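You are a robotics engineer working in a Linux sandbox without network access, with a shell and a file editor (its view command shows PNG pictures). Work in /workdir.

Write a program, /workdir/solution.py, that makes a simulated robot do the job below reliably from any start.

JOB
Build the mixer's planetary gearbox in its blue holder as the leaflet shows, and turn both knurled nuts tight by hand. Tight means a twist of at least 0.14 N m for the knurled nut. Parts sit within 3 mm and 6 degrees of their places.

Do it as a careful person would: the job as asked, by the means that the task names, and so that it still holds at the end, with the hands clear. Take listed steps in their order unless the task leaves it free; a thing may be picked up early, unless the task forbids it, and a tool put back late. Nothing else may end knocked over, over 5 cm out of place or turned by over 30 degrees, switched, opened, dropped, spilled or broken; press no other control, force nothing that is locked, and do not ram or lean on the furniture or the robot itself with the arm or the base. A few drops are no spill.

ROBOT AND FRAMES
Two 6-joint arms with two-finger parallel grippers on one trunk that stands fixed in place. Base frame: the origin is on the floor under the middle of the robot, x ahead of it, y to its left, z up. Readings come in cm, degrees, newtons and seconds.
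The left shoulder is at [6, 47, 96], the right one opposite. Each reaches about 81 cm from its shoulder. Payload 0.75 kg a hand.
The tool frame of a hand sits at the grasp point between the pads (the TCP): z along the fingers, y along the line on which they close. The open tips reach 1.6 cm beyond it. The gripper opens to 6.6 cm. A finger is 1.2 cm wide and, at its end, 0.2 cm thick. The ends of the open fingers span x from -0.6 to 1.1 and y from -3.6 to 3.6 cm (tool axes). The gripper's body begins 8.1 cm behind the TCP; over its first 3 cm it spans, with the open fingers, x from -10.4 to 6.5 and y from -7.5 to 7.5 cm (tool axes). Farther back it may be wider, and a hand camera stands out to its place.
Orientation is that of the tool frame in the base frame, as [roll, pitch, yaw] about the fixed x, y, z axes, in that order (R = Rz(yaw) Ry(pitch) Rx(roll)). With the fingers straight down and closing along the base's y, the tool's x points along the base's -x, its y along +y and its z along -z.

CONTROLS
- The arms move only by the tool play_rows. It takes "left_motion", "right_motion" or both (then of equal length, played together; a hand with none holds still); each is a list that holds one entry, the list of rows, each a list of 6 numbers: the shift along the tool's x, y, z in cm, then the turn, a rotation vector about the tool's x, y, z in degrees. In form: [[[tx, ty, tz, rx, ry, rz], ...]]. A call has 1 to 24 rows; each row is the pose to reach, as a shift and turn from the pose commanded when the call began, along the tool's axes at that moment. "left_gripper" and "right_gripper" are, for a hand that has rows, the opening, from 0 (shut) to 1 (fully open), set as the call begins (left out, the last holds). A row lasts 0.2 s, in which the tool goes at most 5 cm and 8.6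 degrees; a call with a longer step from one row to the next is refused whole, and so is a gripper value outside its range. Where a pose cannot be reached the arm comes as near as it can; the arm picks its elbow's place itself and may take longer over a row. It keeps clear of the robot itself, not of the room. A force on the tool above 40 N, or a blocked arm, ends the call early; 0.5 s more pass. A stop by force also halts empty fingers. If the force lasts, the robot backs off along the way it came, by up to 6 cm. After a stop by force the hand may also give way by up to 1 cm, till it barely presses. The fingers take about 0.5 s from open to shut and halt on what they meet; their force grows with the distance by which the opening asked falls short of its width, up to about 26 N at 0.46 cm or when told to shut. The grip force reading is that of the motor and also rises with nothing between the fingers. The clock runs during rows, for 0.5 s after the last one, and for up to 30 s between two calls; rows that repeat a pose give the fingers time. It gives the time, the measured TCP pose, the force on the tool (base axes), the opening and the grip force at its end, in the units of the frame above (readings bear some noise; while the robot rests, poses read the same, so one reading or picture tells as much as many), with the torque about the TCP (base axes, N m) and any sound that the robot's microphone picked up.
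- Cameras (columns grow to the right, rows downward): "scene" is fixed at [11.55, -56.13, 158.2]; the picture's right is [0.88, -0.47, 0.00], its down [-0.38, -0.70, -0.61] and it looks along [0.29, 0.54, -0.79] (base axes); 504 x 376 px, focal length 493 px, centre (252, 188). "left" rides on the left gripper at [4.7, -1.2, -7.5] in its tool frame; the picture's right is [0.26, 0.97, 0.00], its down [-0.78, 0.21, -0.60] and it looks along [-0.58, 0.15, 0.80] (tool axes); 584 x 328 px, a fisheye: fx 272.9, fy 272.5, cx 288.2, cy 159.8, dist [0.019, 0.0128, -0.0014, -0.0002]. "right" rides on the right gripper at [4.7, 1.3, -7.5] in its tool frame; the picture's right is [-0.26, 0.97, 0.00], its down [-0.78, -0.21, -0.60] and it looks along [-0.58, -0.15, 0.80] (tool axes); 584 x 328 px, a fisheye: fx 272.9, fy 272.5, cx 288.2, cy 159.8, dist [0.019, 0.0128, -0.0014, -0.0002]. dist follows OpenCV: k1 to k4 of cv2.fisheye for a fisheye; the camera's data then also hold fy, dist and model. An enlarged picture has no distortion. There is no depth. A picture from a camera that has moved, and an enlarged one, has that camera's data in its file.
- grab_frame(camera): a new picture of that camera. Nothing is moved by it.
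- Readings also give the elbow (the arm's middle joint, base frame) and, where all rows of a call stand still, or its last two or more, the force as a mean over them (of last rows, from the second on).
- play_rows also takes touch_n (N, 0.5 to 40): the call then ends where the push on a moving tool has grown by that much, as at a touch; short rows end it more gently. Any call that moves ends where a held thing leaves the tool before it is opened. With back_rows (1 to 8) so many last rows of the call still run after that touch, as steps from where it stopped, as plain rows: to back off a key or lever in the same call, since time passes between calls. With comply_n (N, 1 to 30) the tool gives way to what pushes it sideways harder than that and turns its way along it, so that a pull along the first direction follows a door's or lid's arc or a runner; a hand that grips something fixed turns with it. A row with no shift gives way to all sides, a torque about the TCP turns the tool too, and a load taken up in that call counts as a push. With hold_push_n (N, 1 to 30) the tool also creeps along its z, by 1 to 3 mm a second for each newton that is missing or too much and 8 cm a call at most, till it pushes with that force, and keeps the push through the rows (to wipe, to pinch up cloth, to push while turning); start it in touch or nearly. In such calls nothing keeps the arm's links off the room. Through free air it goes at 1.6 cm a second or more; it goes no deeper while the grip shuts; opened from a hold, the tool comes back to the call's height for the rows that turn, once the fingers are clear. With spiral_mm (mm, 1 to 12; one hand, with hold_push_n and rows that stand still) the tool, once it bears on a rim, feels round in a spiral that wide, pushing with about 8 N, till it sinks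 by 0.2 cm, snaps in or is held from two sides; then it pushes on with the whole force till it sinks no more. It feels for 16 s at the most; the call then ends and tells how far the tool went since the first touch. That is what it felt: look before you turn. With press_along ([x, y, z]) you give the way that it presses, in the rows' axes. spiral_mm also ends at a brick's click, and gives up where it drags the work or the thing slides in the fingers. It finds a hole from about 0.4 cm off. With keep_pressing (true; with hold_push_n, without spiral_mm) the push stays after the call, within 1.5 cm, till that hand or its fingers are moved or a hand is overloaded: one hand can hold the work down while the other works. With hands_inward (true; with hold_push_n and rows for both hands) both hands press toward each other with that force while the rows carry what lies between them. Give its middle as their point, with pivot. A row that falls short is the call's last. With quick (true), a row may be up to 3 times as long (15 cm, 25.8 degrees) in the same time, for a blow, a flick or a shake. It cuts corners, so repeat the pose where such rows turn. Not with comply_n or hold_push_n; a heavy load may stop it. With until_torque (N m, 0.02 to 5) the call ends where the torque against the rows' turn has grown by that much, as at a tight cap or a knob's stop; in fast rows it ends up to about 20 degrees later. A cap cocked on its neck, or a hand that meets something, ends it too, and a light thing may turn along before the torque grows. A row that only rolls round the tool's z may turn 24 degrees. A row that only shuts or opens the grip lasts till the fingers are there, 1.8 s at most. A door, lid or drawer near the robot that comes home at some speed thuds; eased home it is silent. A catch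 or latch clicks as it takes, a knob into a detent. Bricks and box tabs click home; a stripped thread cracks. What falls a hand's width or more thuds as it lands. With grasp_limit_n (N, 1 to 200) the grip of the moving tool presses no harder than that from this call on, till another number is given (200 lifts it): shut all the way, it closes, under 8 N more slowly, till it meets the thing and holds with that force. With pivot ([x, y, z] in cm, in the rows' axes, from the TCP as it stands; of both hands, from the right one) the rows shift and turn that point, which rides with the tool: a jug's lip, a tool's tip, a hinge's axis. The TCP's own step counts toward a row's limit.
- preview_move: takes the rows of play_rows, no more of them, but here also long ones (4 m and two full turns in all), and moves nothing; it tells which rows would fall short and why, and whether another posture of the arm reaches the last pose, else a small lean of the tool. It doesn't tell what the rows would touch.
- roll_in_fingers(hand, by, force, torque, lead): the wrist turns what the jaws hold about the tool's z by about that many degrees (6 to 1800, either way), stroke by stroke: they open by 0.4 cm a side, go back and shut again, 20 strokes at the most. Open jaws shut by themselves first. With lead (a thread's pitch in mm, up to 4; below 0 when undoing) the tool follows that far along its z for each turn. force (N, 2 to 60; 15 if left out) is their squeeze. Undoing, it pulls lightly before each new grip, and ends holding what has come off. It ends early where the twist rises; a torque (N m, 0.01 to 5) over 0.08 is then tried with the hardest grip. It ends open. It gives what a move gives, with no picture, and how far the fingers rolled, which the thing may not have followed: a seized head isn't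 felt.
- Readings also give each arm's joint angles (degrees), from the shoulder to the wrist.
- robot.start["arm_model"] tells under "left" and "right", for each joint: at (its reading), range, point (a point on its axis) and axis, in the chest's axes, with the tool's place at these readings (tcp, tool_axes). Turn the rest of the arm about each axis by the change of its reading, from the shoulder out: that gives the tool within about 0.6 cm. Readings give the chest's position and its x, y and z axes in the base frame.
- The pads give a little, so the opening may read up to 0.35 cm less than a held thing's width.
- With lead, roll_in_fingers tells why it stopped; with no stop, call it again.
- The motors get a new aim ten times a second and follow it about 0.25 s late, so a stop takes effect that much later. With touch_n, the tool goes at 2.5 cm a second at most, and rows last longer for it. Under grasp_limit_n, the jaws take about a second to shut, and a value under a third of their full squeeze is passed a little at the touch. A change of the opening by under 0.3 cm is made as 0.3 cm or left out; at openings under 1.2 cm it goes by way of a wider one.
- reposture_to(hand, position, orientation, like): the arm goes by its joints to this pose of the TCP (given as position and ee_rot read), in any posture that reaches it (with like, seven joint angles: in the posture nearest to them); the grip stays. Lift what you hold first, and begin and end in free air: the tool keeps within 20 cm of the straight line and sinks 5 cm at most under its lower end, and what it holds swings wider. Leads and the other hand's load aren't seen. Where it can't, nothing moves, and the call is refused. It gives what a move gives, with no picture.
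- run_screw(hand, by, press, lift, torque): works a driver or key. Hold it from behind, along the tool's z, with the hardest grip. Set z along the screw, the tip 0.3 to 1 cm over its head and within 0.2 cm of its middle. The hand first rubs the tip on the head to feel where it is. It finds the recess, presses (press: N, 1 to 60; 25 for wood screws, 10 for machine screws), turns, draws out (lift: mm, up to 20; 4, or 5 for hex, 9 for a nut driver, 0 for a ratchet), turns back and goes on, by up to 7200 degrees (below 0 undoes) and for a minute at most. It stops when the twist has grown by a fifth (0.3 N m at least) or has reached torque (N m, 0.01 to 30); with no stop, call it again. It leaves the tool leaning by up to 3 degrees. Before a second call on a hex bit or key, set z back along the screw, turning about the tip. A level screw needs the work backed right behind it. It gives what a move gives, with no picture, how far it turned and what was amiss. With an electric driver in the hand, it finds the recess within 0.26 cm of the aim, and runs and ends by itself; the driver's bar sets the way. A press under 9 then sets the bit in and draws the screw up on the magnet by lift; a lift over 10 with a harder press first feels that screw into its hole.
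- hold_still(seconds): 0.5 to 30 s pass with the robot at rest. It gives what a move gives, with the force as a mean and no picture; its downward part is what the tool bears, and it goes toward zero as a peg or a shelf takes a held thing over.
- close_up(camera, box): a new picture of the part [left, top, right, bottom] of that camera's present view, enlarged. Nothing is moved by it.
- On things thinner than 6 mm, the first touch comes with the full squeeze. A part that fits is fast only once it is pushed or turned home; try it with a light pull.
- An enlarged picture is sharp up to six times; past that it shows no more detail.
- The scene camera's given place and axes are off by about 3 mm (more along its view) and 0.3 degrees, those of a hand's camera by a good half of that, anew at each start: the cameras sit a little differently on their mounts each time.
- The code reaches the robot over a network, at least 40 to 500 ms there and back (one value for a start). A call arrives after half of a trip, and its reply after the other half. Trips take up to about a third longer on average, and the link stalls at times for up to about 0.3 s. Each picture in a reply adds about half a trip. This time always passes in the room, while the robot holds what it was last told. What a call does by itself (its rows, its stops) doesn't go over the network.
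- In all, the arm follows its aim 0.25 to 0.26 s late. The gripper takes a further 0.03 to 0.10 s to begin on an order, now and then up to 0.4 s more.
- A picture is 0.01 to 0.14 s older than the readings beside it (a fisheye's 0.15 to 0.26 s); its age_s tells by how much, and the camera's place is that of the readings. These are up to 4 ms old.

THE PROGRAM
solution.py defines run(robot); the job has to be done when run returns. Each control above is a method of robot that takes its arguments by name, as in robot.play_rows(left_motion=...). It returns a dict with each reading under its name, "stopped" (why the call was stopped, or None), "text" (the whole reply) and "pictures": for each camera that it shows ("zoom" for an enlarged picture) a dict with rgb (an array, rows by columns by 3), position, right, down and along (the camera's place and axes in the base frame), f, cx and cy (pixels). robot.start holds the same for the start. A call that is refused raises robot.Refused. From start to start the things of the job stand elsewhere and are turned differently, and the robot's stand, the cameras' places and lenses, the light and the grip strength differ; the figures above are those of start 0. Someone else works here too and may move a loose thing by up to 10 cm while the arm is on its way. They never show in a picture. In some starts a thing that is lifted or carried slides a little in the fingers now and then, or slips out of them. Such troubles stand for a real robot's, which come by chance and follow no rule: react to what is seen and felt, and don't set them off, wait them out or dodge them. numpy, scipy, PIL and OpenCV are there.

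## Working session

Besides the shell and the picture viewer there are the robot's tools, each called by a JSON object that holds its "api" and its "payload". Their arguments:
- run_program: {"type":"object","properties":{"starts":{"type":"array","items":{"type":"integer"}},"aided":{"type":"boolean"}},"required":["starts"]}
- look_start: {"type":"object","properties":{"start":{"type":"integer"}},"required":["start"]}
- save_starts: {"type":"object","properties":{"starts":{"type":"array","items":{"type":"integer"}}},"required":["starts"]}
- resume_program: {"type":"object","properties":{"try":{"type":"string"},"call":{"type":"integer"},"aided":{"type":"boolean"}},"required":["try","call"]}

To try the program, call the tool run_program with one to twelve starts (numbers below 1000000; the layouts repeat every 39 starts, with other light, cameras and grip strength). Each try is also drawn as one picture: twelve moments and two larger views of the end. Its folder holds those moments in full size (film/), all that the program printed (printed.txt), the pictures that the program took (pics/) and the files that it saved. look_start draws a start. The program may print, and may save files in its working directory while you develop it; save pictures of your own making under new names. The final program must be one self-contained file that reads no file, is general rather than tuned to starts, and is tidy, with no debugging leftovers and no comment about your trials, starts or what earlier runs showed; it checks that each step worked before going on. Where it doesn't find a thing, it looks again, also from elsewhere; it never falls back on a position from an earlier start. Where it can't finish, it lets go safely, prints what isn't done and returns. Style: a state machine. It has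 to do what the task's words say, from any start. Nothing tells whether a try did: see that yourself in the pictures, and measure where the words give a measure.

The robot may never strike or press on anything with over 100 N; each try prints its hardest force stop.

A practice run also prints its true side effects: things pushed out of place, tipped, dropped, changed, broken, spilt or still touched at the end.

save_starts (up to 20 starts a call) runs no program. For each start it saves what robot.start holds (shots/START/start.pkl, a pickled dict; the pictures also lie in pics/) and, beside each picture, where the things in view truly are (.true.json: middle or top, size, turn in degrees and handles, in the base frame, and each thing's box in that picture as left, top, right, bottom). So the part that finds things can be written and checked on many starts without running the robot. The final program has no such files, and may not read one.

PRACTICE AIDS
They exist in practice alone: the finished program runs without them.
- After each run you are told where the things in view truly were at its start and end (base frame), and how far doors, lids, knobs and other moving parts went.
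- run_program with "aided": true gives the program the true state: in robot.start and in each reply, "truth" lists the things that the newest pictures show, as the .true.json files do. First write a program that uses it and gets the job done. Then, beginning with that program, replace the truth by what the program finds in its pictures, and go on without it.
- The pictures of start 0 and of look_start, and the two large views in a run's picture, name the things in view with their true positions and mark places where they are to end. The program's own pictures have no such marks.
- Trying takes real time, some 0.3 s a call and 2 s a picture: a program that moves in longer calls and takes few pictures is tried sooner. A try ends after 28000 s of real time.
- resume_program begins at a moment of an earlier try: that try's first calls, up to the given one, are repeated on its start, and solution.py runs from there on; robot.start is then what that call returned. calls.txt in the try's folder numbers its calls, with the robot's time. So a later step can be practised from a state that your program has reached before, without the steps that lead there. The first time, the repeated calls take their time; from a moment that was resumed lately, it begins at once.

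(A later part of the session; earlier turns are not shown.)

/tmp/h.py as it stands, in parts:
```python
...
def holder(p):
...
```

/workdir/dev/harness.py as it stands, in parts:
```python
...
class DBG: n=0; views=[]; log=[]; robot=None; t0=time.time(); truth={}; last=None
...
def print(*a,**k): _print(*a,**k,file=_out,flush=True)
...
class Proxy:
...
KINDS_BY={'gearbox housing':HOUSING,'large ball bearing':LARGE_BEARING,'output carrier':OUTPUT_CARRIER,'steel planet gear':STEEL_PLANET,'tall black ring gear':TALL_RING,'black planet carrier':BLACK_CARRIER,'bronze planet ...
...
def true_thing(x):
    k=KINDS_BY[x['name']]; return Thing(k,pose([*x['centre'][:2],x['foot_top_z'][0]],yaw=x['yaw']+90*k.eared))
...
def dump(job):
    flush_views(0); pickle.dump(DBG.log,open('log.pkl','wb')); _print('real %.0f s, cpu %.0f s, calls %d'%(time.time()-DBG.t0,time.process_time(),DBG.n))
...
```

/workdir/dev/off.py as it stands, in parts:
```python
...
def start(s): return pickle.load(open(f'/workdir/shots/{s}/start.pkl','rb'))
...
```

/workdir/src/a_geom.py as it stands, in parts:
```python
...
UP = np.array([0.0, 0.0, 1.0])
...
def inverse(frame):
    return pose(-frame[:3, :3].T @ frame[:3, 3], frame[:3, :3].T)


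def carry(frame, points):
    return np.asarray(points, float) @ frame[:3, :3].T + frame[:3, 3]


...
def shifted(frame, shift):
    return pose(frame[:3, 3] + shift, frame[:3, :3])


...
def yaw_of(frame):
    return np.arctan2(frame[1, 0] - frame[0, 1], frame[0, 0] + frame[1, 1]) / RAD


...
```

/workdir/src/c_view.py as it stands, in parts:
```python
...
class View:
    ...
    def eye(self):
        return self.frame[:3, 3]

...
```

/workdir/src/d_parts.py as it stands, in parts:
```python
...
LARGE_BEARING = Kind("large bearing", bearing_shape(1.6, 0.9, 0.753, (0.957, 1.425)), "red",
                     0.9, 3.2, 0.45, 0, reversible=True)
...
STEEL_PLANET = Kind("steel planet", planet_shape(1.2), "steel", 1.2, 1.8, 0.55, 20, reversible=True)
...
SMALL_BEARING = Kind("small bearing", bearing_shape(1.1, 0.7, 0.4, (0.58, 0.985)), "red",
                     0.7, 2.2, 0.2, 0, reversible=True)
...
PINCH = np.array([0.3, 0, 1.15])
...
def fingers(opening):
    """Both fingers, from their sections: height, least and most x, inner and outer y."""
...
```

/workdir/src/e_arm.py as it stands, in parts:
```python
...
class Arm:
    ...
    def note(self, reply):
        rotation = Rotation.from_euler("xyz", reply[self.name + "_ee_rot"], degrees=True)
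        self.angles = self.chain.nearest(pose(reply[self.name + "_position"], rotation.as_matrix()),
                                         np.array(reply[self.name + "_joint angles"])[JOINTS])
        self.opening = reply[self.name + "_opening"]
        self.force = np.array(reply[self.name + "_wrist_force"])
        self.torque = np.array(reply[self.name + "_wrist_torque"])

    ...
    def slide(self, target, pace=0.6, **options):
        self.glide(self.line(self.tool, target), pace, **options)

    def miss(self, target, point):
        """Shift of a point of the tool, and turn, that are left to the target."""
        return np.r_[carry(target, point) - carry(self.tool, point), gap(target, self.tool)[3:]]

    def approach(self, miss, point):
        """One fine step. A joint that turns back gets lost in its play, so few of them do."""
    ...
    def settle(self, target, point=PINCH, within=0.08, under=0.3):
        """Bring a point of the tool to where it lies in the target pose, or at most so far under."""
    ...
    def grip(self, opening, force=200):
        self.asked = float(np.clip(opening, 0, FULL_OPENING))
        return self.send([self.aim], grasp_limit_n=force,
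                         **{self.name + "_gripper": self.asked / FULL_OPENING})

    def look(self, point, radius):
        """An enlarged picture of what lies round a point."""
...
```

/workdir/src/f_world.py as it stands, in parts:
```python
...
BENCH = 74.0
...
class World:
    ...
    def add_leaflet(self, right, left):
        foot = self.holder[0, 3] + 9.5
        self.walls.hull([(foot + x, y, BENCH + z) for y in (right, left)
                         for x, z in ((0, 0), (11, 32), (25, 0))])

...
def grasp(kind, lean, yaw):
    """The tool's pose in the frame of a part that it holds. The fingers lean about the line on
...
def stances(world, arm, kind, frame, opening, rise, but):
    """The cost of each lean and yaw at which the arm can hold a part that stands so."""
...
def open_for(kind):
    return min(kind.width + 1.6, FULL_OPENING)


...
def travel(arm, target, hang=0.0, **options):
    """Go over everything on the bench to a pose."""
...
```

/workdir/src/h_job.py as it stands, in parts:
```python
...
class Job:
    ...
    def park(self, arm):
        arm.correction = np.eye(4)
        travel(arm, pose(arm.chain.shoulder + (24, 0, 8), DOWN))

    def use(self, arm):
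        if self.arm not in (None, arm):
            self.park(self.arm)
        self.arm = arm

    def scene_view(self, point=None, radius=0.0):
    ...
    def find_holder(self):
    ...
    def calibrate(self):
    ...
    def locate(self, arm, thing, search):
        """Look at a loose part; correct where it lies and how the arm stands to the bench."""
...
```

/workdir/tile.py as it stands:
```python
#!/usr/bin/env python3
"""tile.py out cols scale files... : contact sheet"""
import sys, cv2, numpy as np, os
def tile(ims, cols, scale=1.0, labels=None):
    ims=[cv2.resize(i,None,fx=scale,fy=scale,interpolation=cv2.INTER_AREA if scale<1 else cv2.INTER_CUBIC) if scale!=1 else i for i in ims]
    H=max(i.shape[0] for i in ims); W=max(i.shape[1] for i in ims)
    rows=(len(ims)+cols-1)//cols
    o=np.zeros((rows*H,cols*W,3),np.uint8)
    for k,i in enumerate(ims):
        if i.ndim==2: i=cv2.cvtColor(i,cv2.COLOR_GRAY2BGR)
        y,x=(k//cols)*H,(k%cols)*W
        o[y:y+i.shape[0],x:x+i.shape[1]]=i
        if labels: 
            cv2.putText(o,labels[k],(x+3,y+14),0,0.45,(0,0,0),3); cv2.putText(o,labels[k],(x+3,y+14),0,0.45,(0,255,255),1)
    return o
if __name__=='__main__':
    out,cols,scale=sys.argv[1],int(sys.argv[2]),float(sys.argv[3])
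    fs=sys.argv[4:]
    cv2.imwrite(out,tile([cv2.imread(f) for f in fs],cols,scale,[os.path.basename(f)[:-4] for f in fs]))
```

```bash
cd /workdir; grep -v "gearbox 0\|refit" runs/023_start16/notes.txt | sed -n '/== large/,$p' | cut -c1-250; echo; grep -v "gearbox 0\|refit" runs/023_start1/notes.txt | sed -n '/== black/,$p' | cut -c1-250
```

```text
== large bearing left -10 20 70 0.25765625000000003
82: locate large bearing 0.81 [-0.65  0.45 -0.27  0.04  0.4  -0.  ]
85: locate large bearing 0.79 [-0.03 -0.02  0.03 -0.14 -0.17  0.  ]
102: at [-0.02  0.04  0.12  0.81 -0.19 -0.35]
103: shut [ 0.01  0.01  0.12  0.77 -0.28 -0.23]
104: opening 3.08 [ 0.01  0.01  0.12  0.77 -0.28 -0.23]
105: lifted [ 0.11 -0.01  0.03 -0.08 -0.28 -0.01] [ 3.9 -2.1 -5. ] 3.08
107: grip 0.67 [-0.01  0.04  0.03  0.08 -0.06  0.  ] 0.64 [-0.01  0.04  0.04  0.2  -0.08  0.  ]
109: grip 0.83 [ 0.    0.01 -0.01  0.03 -0.06 -0.  ] 0.83 [ 0.01  0.01 -0.01  0.13 -0.34  0.  ]
109: seen [ 0.38  0.29 -5.94 -0.62  0.04  0.3 ] over entry 5.04
114: grip 0.75 [ 0.    0.   -0.   -0.08 -0.06  0.  ] 0.75 [ 0.01 -0.01  0.   -0.62 -0.89  0.  ]
114: seen [ 0.01 -0.06 -1.55  0.17 -0.25  0.27] over entry 0.65
126: down 0.65/0.07 0.17/0.14 0.12/0.09 0.09/0.10 -0.04/0.11 -0.04/0.04 -0.05/0.06 -0.02/0.19 -0.05/0.29 -0.05/0.27 -0.02/0.02 -0.03/0.02 -0.04/0.02 pushed 0.75 left 0.36
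128: grip 0.73 [ 0.    0.   -0.01 -0.01 -0.05  0.  ] 0.74 [ 0.01  0.   -0.02 -0.07 -0.74  0.  ]
128: seen [ 0.04 -0.02 -0.87  0.42 -0.3  -0.24] over entry -0.03
   truth [45.1, 5.5, 79.4] [79.0, 79.9] yaw 50.0 tilt 1
133: grip 0.76 [ 0.   -0.    0.   -0.01 -0.06 -0.  ] 0.75 [ 0.02 -0.    0.   -0.05 -1.25 -0.  ]
133: seen [-0.01  0.09 -1.55 -0.28  0.15  0.04] over entry 0.65
149: down 0.65/0.09 0.61/0.08 0.38/0.12 0.15/0.09 0.02/0.09 0.00/0.05 -0.03/0.09 -0.02/0.10 -0.02/0.06 -0.02/0.06 -0.02/0.07 -0.03/0.10 -0.03/0.12 -0.04/0.11 -0.04/0.12 -0.05/0.12 -0.02/0.04 pushed 0.75 left 0.38
151: grip 0.75 [ 0.    0.    0.    0.02 -0.04 -0.  ] 0.76 [ 0.01  0.01  0.01  0.39 -0.49  0.  ]
151: seen [ 0.16 -0.05 -0.83 -1.54 -0.97  0.26] over entry -0.07
   truth [45.0, 5.5, 79.4] [78.9, 79.9] yaw 49.0 tilt 2
154: grip 0.76 [-0.   -0.01  0.01 -0.1  -0.01  0.  ] 0.76 [ 0.   -0.02  0.02 -0.63 -0.29  0.  ]
154: seen [-0.05 -0.   -1.54  0.15 -0.06  0.02] over entry 0.64
187: down 0.64/0.05 0.54/0.10 0.43/0.15 0.07/0.20 0.01/0.19 0.00/0.18 -0.01/0.19 -0.02/0.18 -0.02/0.17 -0.03/0.17 -0.05/0.13 -0.05/0.11 -0.05/0.07 -0.03/0.21 -0.05/0.21 -0.06/0.18 -0.06/0.16 -0.07/0.06 -0.06/0.24 -0.06/0.24 -0.05/0.16 -0.06/0.11 -0.0
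189: grip 0.73 [-0.    0.01  0.01  0.06  0.02 -0.  ] 0.72 [-0.01  0.02  0.02  0.86  0.83 -0.01]
189: seen [ 0.01  0.01 -0.88  1.15 -0.83  0.09] over entry -0.02
   truth [45.1, 5.5, 79.5] [78.9, 80.0] yaw 50.0 tilt 2
196: grip 0.75 [ 0.   -0.   -0.01 -0.07 -0.03 -0.  ] 0.75 [ 0.01 -0.01 -0.01 -0.4  -0.47  0.  ]
196: seen [-0.03  0.04 -1.5  -0.23 -0.01  0.04] over entry 0.60
216: down 0.60/0.05 0.57/0.13 0.10/0.03 0.08/0.02 -0.01/0.03 -0.05/0.05 -0.06/0.22 -0.04/0.13 -0.05/0.13 -0.05/0.14 -0.05/0.10 -0.05/0.09 -0.05/0.09 -0.05/0.08 -0.11/0.15 -0.12/0.21 -0.13/0.21 -0.14/0.15 -0.11/0.06 -0.11/0.06 -0.12/0.06 pushed 0.79 l
218: grip 0.77 [ 0.    0.   -0.01 -0.02 -0.04 -0.  ] 0.76 [ 0.01  0.   -0.   -0.01 -0.55  0.  ]
218: seen [ 0.14 -0.06 -0.81 -1.53 -0.71  0.42] over entry -0.09
   truth [45.0, 5.5, 79.4] [78.9, 79.9] yaw 49.0 tilt 2
219: TROUBLE the large bearing does not go in
   truth [45.2, 5.4, 80.5] [80.0, 80.9] yaw 49.0 tilt 0

== black planet carrier right -10 0 250 0.25765625000000003
487: locate black planet carrier 0.93 [ 0.3   0.63 -0.21 -0.46  0.25  1.55]
490: locate black planet carrier 0.84 [ 0.01  0.02  0.05  0.23 -0.03 -0.02]
493: at [-0.04  0.04 -0.15  0.05 -0.18  0.23]
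494: shut [-0.06  0.03 -0.11  0.04 -0.18  0.32]
495: opening 4.17 [-0.09  0.06 -0.12  0.15 -0.19  0.13]
496: lifted [ 0.02 -0.04  0.16 -0.17 -0.08 -0.17] [ 0.9  0.5 -5.8] 4.17
498: grip 0.84 [-0.   -0.18  0.01 -0.05 -0.18 -0.04] 0.85 [ 0.   -0.19  0.01 -0.11 -0.32 -0.03]
500: grip 0.71 [-0.   -0.01 -0.01 -0.04 -0.05  0.03] 0.71 [ 0.   -0.01 -0.   -0.13 -0.17  0.05]
500: seen [ 0.14 -0.05 -3.53  1.52  0.44  0.28] over entry 2.38
505: grip 0.65 [ 0.   -0.   -0.   -0.03 -0.02  0.01] 0.65 [ 0.   -0.01 -0.   -0.11 -0.04  0.01]
505: seen [ 0.05 -0.06 -1.42  0.4  -0.56 -0.17] over entry 0.27
518: down 0.27/0.07 -0.03/0.03 -0.05/0.03 -0.05/0.08 -0.05/0.08 -0.03/0.15 -0.04/0.13 -0.04/0.10 -0.06/0.03 -0.07/0.04 -0.09/0.05 -0.33/0.25 -0.39/0.28 -0.43/0.30 pushed 0.81 left 0.52
520: grip 0.22 [-0.01  0.03 -0.    0.01 -0.01  3.44] 0.22 [ 0.02  0.3   0.01 -0.2  -4.84  0.27]
520: TROUBLE the black planet carrier is not in the fingers
   truth [45.2, -4.5, 81.9] [79.7, 84.0] yaw -107.0 tilt 25
```

```bash
cd /workdir; for s in 1 2; do grep -E "^==|down|seen|placed|TRUTH|TROUBLE|!!|opened" runs/023_start$s/notes.txt | grep -v "seen.*over entry [0-9]\.[3-9]\|over entry [1-9]" | cut -c1-330 | sed -n '/== large/,$p' | awk -v s=$s 's==2 || NR<16'; done; python3 tile.py v/a.png 2 0.6 runs/023_start16/dbg_{0114,0128,0189,0218}.jpg
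```

```text
== large bearing left -20 0 110 0.480214496211293
121: down 0.54/0.13 0.25/0.09 0.04/0.13 0.04/0.02 -0.06/0.07 -0.07/0.08 -0.10/0.11 -0.12/0.09 -0.14/0.05 -0.16/0.13 -0.16/0.15 -0.16/0.12 pushed 0.83 left 0.24
123: seen [-0.03  0.01 -0.76 -0.05 -1.1   0.9 ] over entry -0.14
124: opened 4.79 [-0.22 -0.17 -0.03 -0.11 -0.2  -0.22]
128: placed 0.85 [-0.   -0.    0.03  0.05  0.01 -0.  ]
   TRUTH [45.1, -4.5, 78.6] [78.1, 79.0] tilt 0 seat z 78.10
== output carrier right -10 0 250 0.25765625000000003
176: down 0.38/0.18 -0.08/0.22 -0.19/0.15 -0.64/0.12 -1.07/0.11 -1.25/0.12 -1.97/0.09 -2.26/0.06 -2.44/0.06 -2.76/0.09 -3.38/0.10 -3.65/0.09 -3.67/0.10 -3.68/0.11 -3.67/0.16 -3.67/0.16 pushed 0.91 left 0.23
178: seen [ 0.02  0.21 -0.51  4.18 -1.18  0.55] over entry -3.69
200: down 0.70/0.10 0.59/0.16 0.36/0.25 0.20/0.12 -0.11/0.10 -0.16/0.15 -0.55/0.14 -1.08/0.17 -1.32/0.12 -1.64/0.09 -1.86/0.08 -2.19/0.10 -2.51/0.09 -2.87/0.10 -3.21/0.09 -3.58/0.11 -3.63/0.11 -3.64/0.13 -3.65/0.15 pushed 0.70 left 0.25
202: seen [ 0.04  0.2  -0.56  4.4  -1.24  0.39] over entry -3.64
237: down 0.71/0.19 0.46/0.04 0.22/0.19 0.10/0.13 0.06/0.17 0.07/0.14 0.04/0.22 0.04/0.23 0.04/0.26 0.03/0.22 -0.01/0.20 -0.01/0.22 -0.02/0.21 -0.01/0.20 0.00/0.15 0.00/0.15 -0.01/0.14 0.01/0.13 0.01/0.12 0.00/0.14 0.01/0.19 0.04/0.05 0.04/0.04 0.00/0.13 0.01/0.13 0.01/0.12 0.01/0.13 0.00/0.11 0.00/0.11 0.00/0.10 0.01/0.08 0.03/
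239: seen [ 0.04 -0.34 -4.23 -2.26  0.19 -0.84] over entry 0.03
263: down 0.64/0.06 0.51/0.11 0.33/0.10 -0.00/0.10 -0.01/0.06 -0.02/0.06 -0.02/0.15 -0.02/0.16 -0.03/0.15 -0.05/0.13 -0.07/0.12 -0.26/0.15 -0.39/0.17 -0.84/0.22 -1.32/0.23 -1.72/0.08 -2.02/0.09 -2.18/0.09 -2.21/0.09 -2.23/0.16 -2.25/0.30 pushed 0.90 left 1.65
265: seen [ 0.08  0.31 -2.01  9.36 -3.1   0.73] over entry -2.19
== large bearing left -10 0 290 0.25955461181223827
136: down 0.65/0.16 0.40/0.11 0.32/0.14 0.18/0.11 0.11/0.11 -0.16/0.11 -0.33/0.06 -0.34/0.05 pushed 0.08 left 0.06
137: seen [ 0.    0.03 -0.53 -0.79  0.09  0.72] over entry -0.37
138: opened 4.77 [ 0.23 -0.04  0.01 -0.35 -0.23  0.16]
142: placed 0.81 [-0.   -0.02  0.02  0.    0.04 -0.  ]
   TRUTH [45.1, 0.5, 78.6] [78.1, 79.0] tilt 0 seat z 78.10
== output carrier right -15 0 70 0.35372986874003154
195: down 0.52/0.12 0.42/0.05 0.19/0.11 0.08/0.12 -0.06/0.09 -0.06/0.07 -0.11/0.05 -0.16/0.09 -0.72/0.11 -0.98/0.06 -1.11/0.07 -1.53/0.07 -1.80/0.02 -2.16/0.06 -2.44/0.03 -2.76/0.02 -3.01/0.05 -3.30/0.14 -3.80/0.04 -3.80/0.04 -3.81/0.05 -3.82/0.07 -3.82/0.08 -3.83/0.08 -3.83/0.08 -3.84/0.08 pushed 0.72 left 0.06
197: seen [-0.01  0.08 -0.36  2.01 -0.63 -1.47] over entry -3.84
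198: opened 5.90 [ 0.12  0.17  0.04  0.27 -0.38 -0.16]
202: placed 0.83 [ 0.1   0.04  0.16 -0.03 -0.54  0.98]
   TRUTH [45.2, 0.6, 77.8] [74.8, 80.8] tilt 0 seat z 74.80
== steel planet right -15 0 20 0.3400921713621603
233: down 0.56/0.11 0.55/0.15 0.40/0.20 0.00/0.05 -0.05/0.02 -0.42/0.14 pushed 0 left 0.03
234: seen [ 0.01 -0.01 -0.7   0.42 -1.01 -0.24] over entry -0.45
235: opened 3.42 [-0.01  0.05 -0.03  0.01  0.04 -0.03]
239: placed 0.92 [-0.06 -0.05 -0.21  0.02 -0.03  0.14]
   TRUTH [44.6, -0.9, 80.3] [79.7, 80.9] tilt 0 seat z 79.65
== steel planet right -20 100 0 0.413125
266: down 0.53/0.06 0.44/0.02 0.26/0.04 0.10/0.08 -0.08/0.08 -0.13/0.01 -0.17/0.01 -0.37/0.05 -0.41/0.06 pushed 0.03 left 0.04
267: seen [-0.04  0.   -0.74  0.15 -0.45  0.02] over entry -0.41
268: opened 3.41 [-0.03  0.02 -0.12 -0.14  0.01  0.01]
272: placed 0.85 [-0.01 -0.03 -0.15 -0.02 -0.18  0.34]
   TRUTH [46.6, -0.1, 80.3] [79.7, 80.9] tilt 0 seat z 79.65
== steel planet right -20 60 0 0.4299282453360593
295: down 0.41/0.20 0.12/0.04 0.02/0.06 -0.25/0.12 -0.46/0.13 pushed 0 left -0.01
296: seen [ 0.02  0.02 -0.63  0.64 -1.34 -0.06] over entry -0.52
297: opened 3.39 [-0.02  0.08 -0.05  0.05  0.04  0.1 ]
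301: placed 0.86 [-0.05 -0.03 -0.23  0.15 -0.07  0.14]
   TRUTH [45.5, 1.8, 80.3] [79.7, 80.9] tilt 0 seat z 79.65
== steel planet right -15 0 320 0.2953515625
329: down 0.43/0.04 0.33/0.11 0.16/0.13 -0.19/0.02 -0.43/0.13 pushed 0 left 0.02
330: seen [ 0.04  0.18 -0.75 -0.53 -0.7   0.86] over entry -0.40
331: opened 3.42 [-0.27  0.35 -0.02  0.04  0.05  0.32]
335: placed 0.23 [-0.07  0.1  -0.3  -0.01 -0.   13.21]
   TRUTH [43.7, 0.3, 80.3] [79.7, 80.9] tilt 0 seat z 79.65
== tall black ring gear left -15 290 290 0.2953515625
379: down 0.57/0.04 0.50/0.16 0.22/0.10 0.19/0.08 0.05/0.07 -0.36/0.13 -0.75/0.15 -1.20/0.11 -1.40/0.12 -1.89/0.08 -2.10/0.08 -2.47/0.02 -2.77/0.03 -3.10/0.02 -3.45/0.10 -3.70/0.19 -4.00/0.12 -4.22/0.10 -4.71/0.06 -4.81/0.13 -4.83/0.13 -4.88/0.12 pushed 0.09 left 0.02
380: seen [ 0.    0.03  0.05 -2.06 -0.74 -0.09] over entry -4.95
381: opened 6.59 [-0.1  -0.1   0.02  0.08  0.04  0.04]
385: placed 0.14 [-0.04  0.06 -0.26  0.03  0.    0.78]
   TRUTH [45.2, 0.4, 80.0] [79.0, 81.0] tilt 0 seat z 79.00
== black planet carrier right -15 220 70 0.33377390840183446
415: down 0.67/0.11 0.46/0.02 0.20/0.11 -0.02/0.11 -0.18/0.04 -0.34/0.03 -0.60/0.08 -0.91/0.05 pushed 0 left 0.04
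416: seen [-0.01  0.09 -0.12  0.15 -0.49  0.02] over entry -1.03
417: opened 5.87 [-0.02  0.08 -0.02  0.04  0.07 -0.04]
421: placed 0.73 [-0.02 -0.01  0.01 -0.85 -0.33  0.99]
   TRUTH [45.2, 0.4, 80.9] [79.7, 82.2] tilt 0 seat z 79.70
== bronze planet left -15 320 70 0.2953515625
451: down 0.56/0.08 0.54/0.16 0.38/0.11 0.11/0.05 -0.20/0.16 -0.45/0.11 -0.58/0.11 pushed 0 left -0.05
452: seen [-0.03  0.04 -0.26 -0.89 -0.26  0.55] over entry -0.57
453: opened 3.42 [-0.03 -0.07 -0.08 -0.08  0.02  0.03]
457: placed 0.85 [ 0.01 -0.05  0.23 -0.02 -0.04 -0.52]
   TRUTH [46.4, 1.3, 81.9] [81.4, 82.3] tilt 0 seat z 81.47
== bronze planet left -10 0 120 0.25765625000000003
496: down 0.42/0.13 0.04/0.15 0.06/0.14 0.03/0.16 0.01/0.06 -0.02/0.05 -0.26/0.05 -0.52/0.05 pushed 0 left 0.01
497: seen [ 0.02  0.01 -0.26 -0.92 -0.17  0.13] over entry -0.57
498: opened 3.42 [-0.02 -0.04 -0.01  0.16 -0.11 -0.11]
502: placed 0.77 [-0.01 -0.01 -0.13  0.   -0.04  0.42]
   TRUTH [43.8, 1.1, 81.9] [81.4, 82.3] tilt 0 seat z 81.47
== bronze planet right -15 40 240 0.4602720554919606
506: TROUBLE the bronze planet is not where it was
== bronze planet right -15 10 240 0.4602720554919606
540: down 0.60/0.09 0.08/0.08 0.05/0.06 -0.36/0.12 -0.37/0.13 -0.53/0.12 pushed 0.02 left -0.00
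541: seen [-0.01 -0.07 -0.22 -2.7  -0.6  -1.52] over entry -0.61
542: opened 3.39 [-0.04 -0.02 -0.12 -0.18  0.06  0.08]
546: placed 0.90 [-0.02 -0.05 -0.24  0.    0.02 21.56]
   TRUTH [45.2, -1.1, 81.9] [81.4, 82.3] tilt 0 seat z 81.47
== short bronze ring gear left -15 100 280 0.2953515625
597: down 0.53/0.03 0.32/0.10 0.22/0.19 0.18/0.10 0.15/0.09 0.05/0.03 -0.26/0.10 -0.71/0.14 -1.06/0.12 -1.32/0.07 -1.64/0.06 -1.81/0.13 -2.33/0.08 -2.64/0.11 -2.75/0.11 -2.75/0.12 -2.76/0.13 -2.76/0.13 -2.76/0.13 -2.77/0.14 pushed 0.81 left 0.13
599: seen [-0.03 -0.02 -0.12 -1.8   0.03 -0.74] over entry -2.78
600: opened 6.59 [-0.22 -0.36 -0.01 -0.26 -0.19 -0.25]
604: placed 0.81 [0.   0.06 0.16 0.23 0.01 0.89]
   TRUTH [45.1, 0.5, 81.7] [81.0, 82.5] tilt 0 seat z 81.00
== motor pinion right -15 0 180 0.3694004299740944
649: down 0.55/0.06 0.32/0.07 -0.02/0.07 -0.07/0.06 -0.31/0.07 -0.38/0.15 -0.88/0.11 pushed 0 left 0.02
650: seen [ 0.09  0.12 -0.11  2.17 -1.6   0.85] over entry -0.79
651: opened 2.34 [ 0.09  0.08 -0.02  0.19 -0.1  -0.04]
655: placed 0.76 [-0.09 -0.1   0.12 -0.18 -0.37 -1.85]
   TRUTH [45.0, 0.3, 83.3] [81.4, 85.2] tilt 0 seat z 81.47
== end cover left -25 140 320 2.8757211040514767
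658: !! play_rows ['stopped in row 20 (left hand): the force on the tool passed its limit at 40 N (the readings are from after the stop); the commanded pose is now the measured one']
658: TROUBLE stopped in row 20 (left hand): the force on the tool passed its limit at 40 N (the readings are from after the stop); the commanded pose is now the measured one
== end cover left -25 140 320 2.8757211040514767
664: !! play_rows ['stopped in row 21 (left hand): the force on the tool passed its limit at 40 N (the readings are from after the stop); the commanded pose is now the measured one']
664: TROUBLE stopped in row 21 (left hand): the force on the tool passed its limit at 40 N (the readings are from after the stop); the commanded pose is now the measured one
== end cover left -25 140 320 2.8757211040514767
670: !! play_rows ['stopped in row 21 (left hand): the force on the tool passed its limit at 40 N (the readings are from after the stop); the commanded pose is now the measured one']
670: TROUBLE stopped in row 21 (left hand): the force on the tool passed its limit at 40 N (the readings are from after the stop); the commanded pose is now the measured one
```

View /workdir/v/a.png

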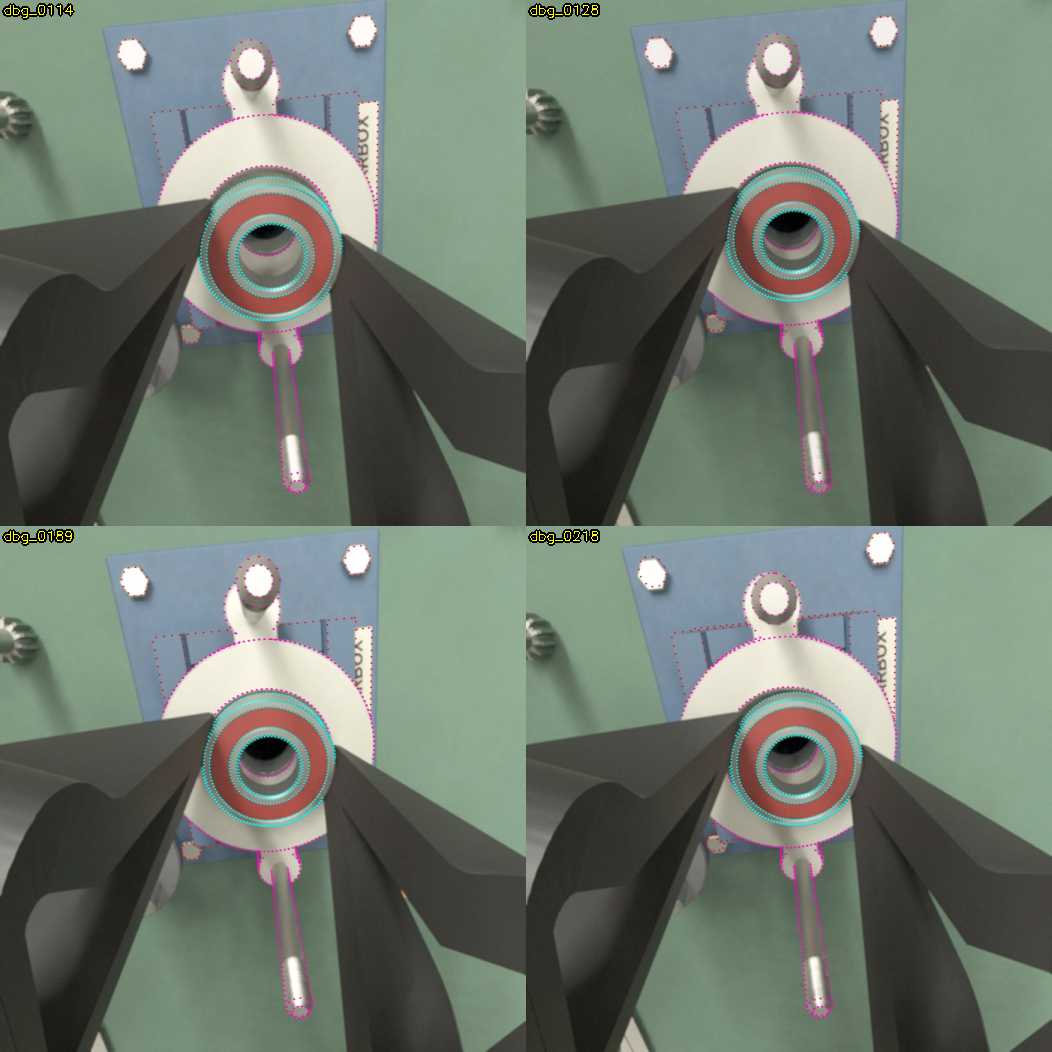

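```bash
cd /workdir; python3 tile.py v/a.png 2 0.6 runs/023_start1/dbg_{0505,0520}.jpg runs/023_start2/dbg_{0335,0385}.jpg; grep -n fingers runs/023*/notes.txt; grep -E "^(500|505):" runs/023_start1/notes.txt | cut -c1-150; ls runs/023_start2/film; python3 - <<'E'
import pickle
for l in pickle.load(open('/workdir/runs/023_start1/log.pkl','rb')):
    if 'name' in l and 505<=l['n']<=520:
        r=l['r']; print(l['n'],r.get('right_wrist_force'),[(x['centre'],x['tilt']) for x in r['truth'] if x['name'] in('black planet carrier','output carrier','steel planet gear')])
E
```

```text
runs/023_start1/notes.txt:3:23: fingers 0.68 [0.19 0.1  0.09]
runs/023_start1/notes.txt:5:44: fingers 0.74 [ 0.1   0.08 -0.37]
runs/023_start1/notes.txt:281:520: TROUBLE the black planet carrier is not in the fingers
runs/023_start16/notes.txt:3:23: fingers 0.70 [ 0.07 -0.22 -0.29]
runs/023_start16/notes.txt:5:43: fingers 0.74 [ 0.26  0.06 -0.61]
runs/023_start2/notes.txt:3:23: fingers 0.68 [ 0.11 -0.03 -0.35]
runs/023_start2/notes.txt:5:43: fingers 0.68 [-0.05 -0.03 -0.4 ]
500: gearbox 0.61 417 [ 0.   -0.06 -0.22  0.91  0.25  0.44]
500: grip 0.71 [-0.   -0.01 -0.01 -0.04 -0.05  0.03] 0.71 [ 0.   -0.01 -0.   -0.13 -0.17  0.05]
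500: refit housing 0.64 83 [-0.01  0.05  0.   -0.   -0.    0.51]
500: seen [ 0.14 -0.05 -3.53  1.52  0.44  0.28] over entry 2.38
505: gearbox 0.70 499 [-0.03  0.02  0.24 -0.07 -0.05 -0.08]
505: grip 0.65 [ 0.   -0.   -0.   -0.03 -0.02  0.01] 0.65 [ 0.   -0.01 -0.   -0.11 -0.04  0.01]
505: refit housing 0.73 150 [ 0.01 -0.   -0.   -0.   -0.    0.04]
505: seen [ 0.05 -0.06 -1.42  0.4  -0.56 -0.17] over entry 0.27
00_0s.png
01_38s.png
02_93s.png
03_144s.png
04_195s.png
05_304s.png
06_420s.png
07_648s.png
08_763s.png
09_885s.png
10_1068s.png
11_1098s.png
505 None [([45.1, -4.5, 77.8], 0), ([45.1, -4.4, 82.4], 1), ([44.8, -6.0, 80.3], 0), ([46.5, -4.8, 80.3], 0), ([45.4, -3.0, 80.3], 0), ([43.6, -4.2, 80.3], 0)]
506 [-1.7, -1.9, 3.3] [([45.1, -4.5, 77.8], 0), ([45.0, -4.3, 82.1], 1), ([44.8, -6.0, 80.3], 0), ([46.5, -4.8, 80.3], 0), ([45.4, -3.1, 80.3], 0), ([43.6, -4.2, 80.3], 0)]
507 [5.5, 4.1, 8.3] [([45.1, -4.5, 77.8], 0), ([45.0, -4.3, 82.1], 1), ([44.8, -5.9, 80.3], 0), ([46.5, -4.8, 80.3], 0), ([45.4, -3.0, 80.2], 0), ([43.6, -4.2, 80.3], 0)]
508 [1.9, 3.5, 7.9] [([45.1, -4.5, 77.8], 1), ([45.1, -4.3, 82.1], 1), ([44.8, -5.9, 80.3], 1), ([46.6, -4.8, 80.3], 1), ([45.4, -3.0, 80.2], 1), ([43.7, -4.2, 80.3], 1)]
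509 [3.0, 3.4, 7.9] [([45.1, -4.5, 77.8], 1), ([45.1, -4.3, 82.1], 1), ([44.8, -5.9, 80.3], 1), ([46.6, -4.8, 80.3], 1), ([45.4, -3.0, 80.3], 0), ([43.7, -4.2, 80.3], 1)]
510 [5.1, 4.5, 11.3] [([45.1, -4.5, 77.8], 1), ([45.1, -4.2, 82.1], 1), ([44.8, -5.9, 80.3], 1), ([46.6, -4.8, 80.3], 1), ([45.5, -3.0, 80.2], 0), ([43.7, -4.1, 80.3], 1)]
511 [5.0, 5.7, 10.9] [([45.1, -4.5, 77.8], 1), ([45.1, -4.3, 82.1], 1), ([44.8, -5.9, 80.3], 1), ([46.6, -4.8, 80.3], 1), ([45.5, -3.0, 80.3], 1), ([43.7, -4.2, 80.3], 1)]
512 [3.9, 4.8, 9.2] [([45.1, -4.5, 77.8], 0), ([45.1, -4.3, 82.1], 1), ([44.8, -5.9, 80.3], 0), ([46.6, -4.8, 80.3], 0), ([45.4, -3.0, 80.3], 2), ([43.7, -4.2, 80.3], 0)]
513 [-4.2, -3.5, 6.6] [([45.1, -4.5, 77.8], 0), ([45.1, -4.4, 82.1], 4), ([44.8, -5.9, 80.3], 0), ([46.6, -4.8, 80.3], 0), ([45.4, -3.0, 80.3], 4), ([43.7, -4.2, 80.3], 0)]
514 [0.4, 2.1, 9.2] [([45.1, -4.5, 77.8], 0), ([45.1, -4.4, 82.1], 4), ([44.8, -5.9, 80.3], 0), ([46.6, -4.8, 80.3], 0), ([45.4, -3.0, 80.3], 4), ([43.7, -4.2, 80.3], 0)]
515 [3.8, 4.1, 12.1] [([45.1, -4.5, 77.8], 1), ([45.1, -4.3, 82.1], 6), ([44.8, -5.9, 80.3], 1), ([46.6, -4.8, 80.3], 1), ([45.5, -3.0, 80.2], 1), ([43.7, -4.2, 80.3], 1)]
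516 [2.3, -0.2, 10.7] [([45.1, -4.5, 77.8], 2), ([45.1, -4.5, 81.9], 19), ([44.9, -5.9, 80.3], 2), ([46.6, -4.7, 80.3], 2), ([45.5, -2.9, 80.2], 1), ([43.7, -4.1, 80.3], 2)]
517 [-3.7, -4.7, 12.6] [([45.1, -4.5, 77.8], 3), ([45.1, -4.6, 81.9], 23), ([44.9, -5.8, 80.4], 3), ([46.6, -4.7, 80.3], 3), ([45.5, -2.9, 80.2], 2), ([43.7, -4.1, 80.3], 3)]
518 [-5.0, -5.7, 15.4] [([45.1, -4.4, 77.8], 2), ([45.2, -4.6, 81.8], 24), ([44.9, -5.8, 80.3], 2), ([46.6, -4.7, 80.3], 2), ([45.5, -2.9, 80.2], 2), ([43.7, -4.1, 80.3], 2)]
519 [0.4, -2.6, 8.5] [([45.1, -4.4, 77.8], 2), ([45.2, -4.6, 81.8], 25), ([44.9, -5.8, 80.3], 2), ([46.6, -4.7, 80.3], 2), ([45.6, -2.9, 80.2], 2), ([43.8, -4.0, 80.3], 2)]
520 None [([45.1, -4.4, 77.8], 2), ([45.2, -4.5, 81.9], 25), ([44.9, -5.8, 80.3], 2), ([46.7, -4.7, 80.3], 2), ([45.6, -2.9, 80.2], 2), ([43.8, -4.0, 80.3], 2)]
```

View /workdir/v/a.png

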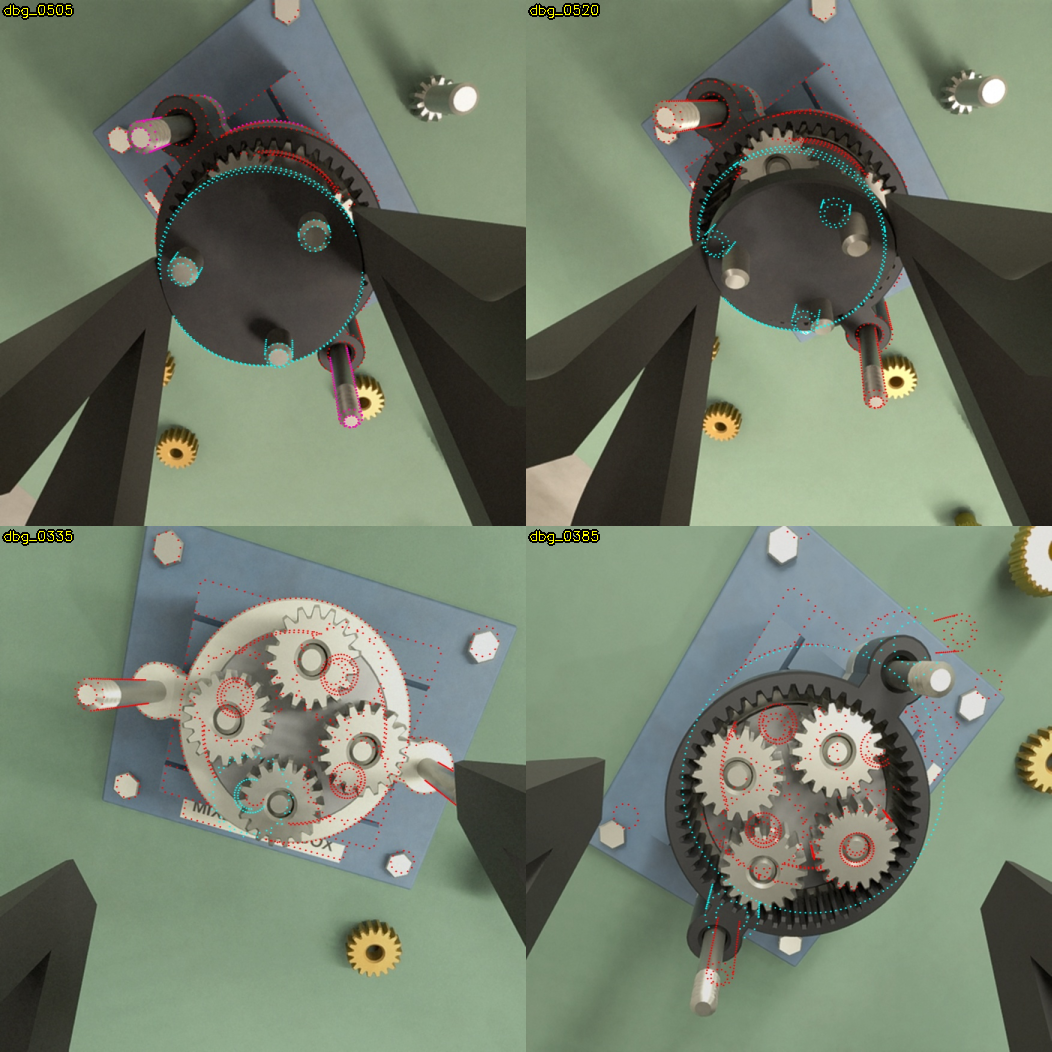

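```bash
cd /workdir; cat > /tmp/a.py <<'E'
import pickle,re,numpy as np
for d in('023_start2','023_start16','023_start1'):
    L={l['n']:l for l in pickle.load(open(f'/workdir/runs/{d}/log.pkl','rb')) if 'name' in l}
    k=0
    for line in open(f'/workdir/runs/{d}/notes.txt'):
        m=re.match(r'(\d+): down (.*) pushed',line)
        if line.startswith('=='): name=line[3:18]
        if not m: continue
        k+=1
        if d=='023_start16' and k>4 or d=='023_start1' and k not in(2,3,5): continue
        n=int(m[1]); T=m[2].split(); out=[]
        for i,t in enumerate(T[:26]):
            r=L[n-len(T)+1+i]['r']; f=r.get('left_wrist_force') or r.get('right_wrist_force')
            if f: out.append('%s:%.0f'%(t.split('/')[0].replace('0.','.'),f[2]))
        print(name,*out)
E
python3 /tmp/a.py
```

```text
housing left -1 .58:1 .08:-0 .18:-1 .17:1 .07:-1 -.03:0 -.27:1 -.34:1 -.78:-0 -1.11:1 -1.13:1 -1.15:1
large bearing l .40:1 .32:2 .18:2 .11:1 -.16:1 -.33:1 -.34:3
output carrier  .42:-0 .19:0 .08:-0 -.06:0 -.06:0 -.11:-0 -.16:-0 -.72:0 -.98:0 -1.11:0 -1.53:0 -1.80:1 -2.16:-0 -2.44:0 -2.76:1 -3.01:1 -3.30:-0 -3.80:-0 -3.80:-0 -3.81:0 -3.82:-0 -3.82:0 -3.83:-1 -3.83:-0 -3.84:-1
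steel planet ri .55:1 .40:0 .00:-0 -.05:-0 -.42:-0
steel planet ri .44:0 .26:1 .10:-0 -.08:0 -.13:0 -.17:1 -.37:1 -.41:-0
steel planet ri .12:0 .02:-1 -.25:0 -.46:0
steel planet ri .33:0 .16:1 -.19:1 -.43:1
tall black ring .50:1 .22:1 .19:1 .05:-0 -.36:-2 -.75:-0 -1.20:-2 -1.40:0 -1.89:0 -2.10:1 -2.47:0 -2.77:-1 -3.10:-1 -3.45:1 -3.70:1 -4.00:1 -4.22:1 -4.71:3 -4.81:8 -4.83:10 -4.88:9
black planet ca .46:-0 .20:-0 -.02:0 -.18:0 -.34:1 -.60:-1 -.91:0
bronze planet l .54:2 .38:1 .11:3 -.20:-0 -.45:0 -.58:3
bronze planet l .04:1 .06:3 .03:1 .01:1 -.02:2 -.26:1 -.52:1
bronze planet r .08:-0 .05:0 -.36:-1 -.37:0 -.53:-1
short bronze ri .32:-2 .22:2 .18:0 .15:1 .05:1 -.26:0 -.71:-0 -1.06:1 -1.32:1 -1.64:0 -1.81:2 -2.33:1 -2.64:1 -2.75:3 -2.75:5 -2.76:8 -2.76:8 -2.76:9 -2.77:14
motor pinion ri .32:-0 -.02:0 -.07:0 -.31:1 -.38:0 -.88:0
housing left -1 .35:1 .02:0 -.15:-0 -.35:0 -.66:1 -.80:3 -1.25:3
large bearing l .17:2 .12:2 .09:1 -.04:1 -.04:3 -.05:6 -.02:4 -.05:6 -.05:6 -.02:4 -.03:5 -.04:9
large bearing l .61:0 .38:0 .15:-0 .02:1 .00:-1 -.03:2 -.02:2 -.02:2 -.02:3 -.02:4 -.03:5 -.03:5 -.04:4 -.04:7 -.05:8 -.02:5
large bearing l .54:0 .43:2 .07:2 .01:2 .00:1 -.01:4 -.02:5 -.02:5 -.03:6 -.05:6 -.05:8 -.05:9 -.03:6 -.05:8 -.06:11 -.06:11 -.07:14 -.06:10 -.06:11 -.05:9 -.06:8 -.05:9 -.06:10 -.03:9 -.04:12
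large bearing l .25:1 .04:1 .04:0 -.06:-0 -.07:2 -.10:2 -.12:3 -.14:2 -.16:7 -.16:8 -.16:8
output carrier  -.08:-1 -.19:1 -.64:-0 -1.07:-0 -1.25:-1 -1.97:0 -2.26:0 -2.44:0 -2.76:0 -3.38:-0 -3.65:0 -3.67:-1 -3.68:-1 -3.67:0 -3.67:0
output carrier  .46:-1 .22:2 .10:-1 .06:2 .07:1 .04:1 .04:0 .04:-0 .03:-0 -.01:0 -.01:-0 -.02:-0 -.01:-1 .00:0 .00:-0 -.01:-1 .01:-0 .01:-0 .00:-0 .01:0 .04:0 .04:0 .00:-1 .01:0 .01:0
```

```bash
cd /workdir; cat > dev/t4.py <<'E'
def setup(robot,job):
    for arm in job.arms: job.park(arm)
    job.scene_view(); H=robot.start['pictures']['scene']
    job.find_holder(); w=job.world; w.add_leaflet(w.holder[1,3]-26,w.holder[1,3]+24)
    seen={}
    for x in robot.start['truth']+DBG.last:
        if x['name'] in KINDS_BY: seen[x['name'],tuple(x['centre'])]=x
    w.things=[true_thing(x) for x in seen.values()]
    job.calibrate()
def run(robot):
    DBG.robot=robot=Proxy(robot); job=Job(robot)
    try:
        setup(robot,job); w=job.world; F=[]
        for arm in job.arms:
            job.use(arm); done=0
            for thing in w.things:
                kind=thing.kind
                if kind not in (LARGE_BEARING,SMALL_BEARING,STEEL_PLANET) or done>=4: continue
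                st=stances(w,arm,kind,thing.frame,open_for(kind),5,thing)
                for lean in (-30,-10,20):
                    c=[(v,k[1]) for k,v in st.items() if k[0]==lean and v<.5]
                    if not c or done>=4: continue
                    yaw=min(c)[1]+yaw_of(thing.frame); done+=1
                    target=lambda h=0: shifted(thing.frame@grasp(kind,lean,yaw-yaw_of(thing.frame)),UP*h)
                    arm.correction=np.eye(4)
                    try:
                        travel(arm,target(3),**{arm.name+'_gripper':1.}); job.locate(arm,thing,1.5); arm.grip(open_for(kind))
                    except Trouble as e: note(e); continue
                    arm.slide(target(1),.4); job.locate(arm,thing,.4); arm.settle(target(.3),within=.15); tr=[]; base=[]
                    for k in range(16):
                        m=arm.miss(target(),PINCH); m[2]=-.15; arm.approach(m,PINCH)
                        low=carry(arm.tool,np.vstack(fingers(round(arm.opening,1)).corners))[:,2].min()-BENCH
                        tr.append('%.2f:%.0f'%(low,arm.force[2])); base.append(arm.force[2])
                        if k>2 and base[-1]>np.median(base[:3])+5: break
                    print('TOUCH',arm.name,kind.name,lean,'mount',(inverse(arm.mount@inverse(arm.given_mount)))[:3,3],*tr[-6:])
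                    arm.slide(target(4),.3)
            travel(arm,shifted(arm.tool,UP*8))
            for o in (6.6,4,1.4):
                arm.grip(o); v=arm.look(carry(arm.tool,[.3,0,1]),4.5); F.append((arm.name,arm.opening,v.meta,v.rgb,arm.given_mount,arm.mount))
            arm.grip(6.6)
        pickle.dump(F,open('F.pkl','wb'))
    except Exception: traceback.print_exc()
    finally: dump(job)
E
./mk harness t4
```

```text
(no output)
```

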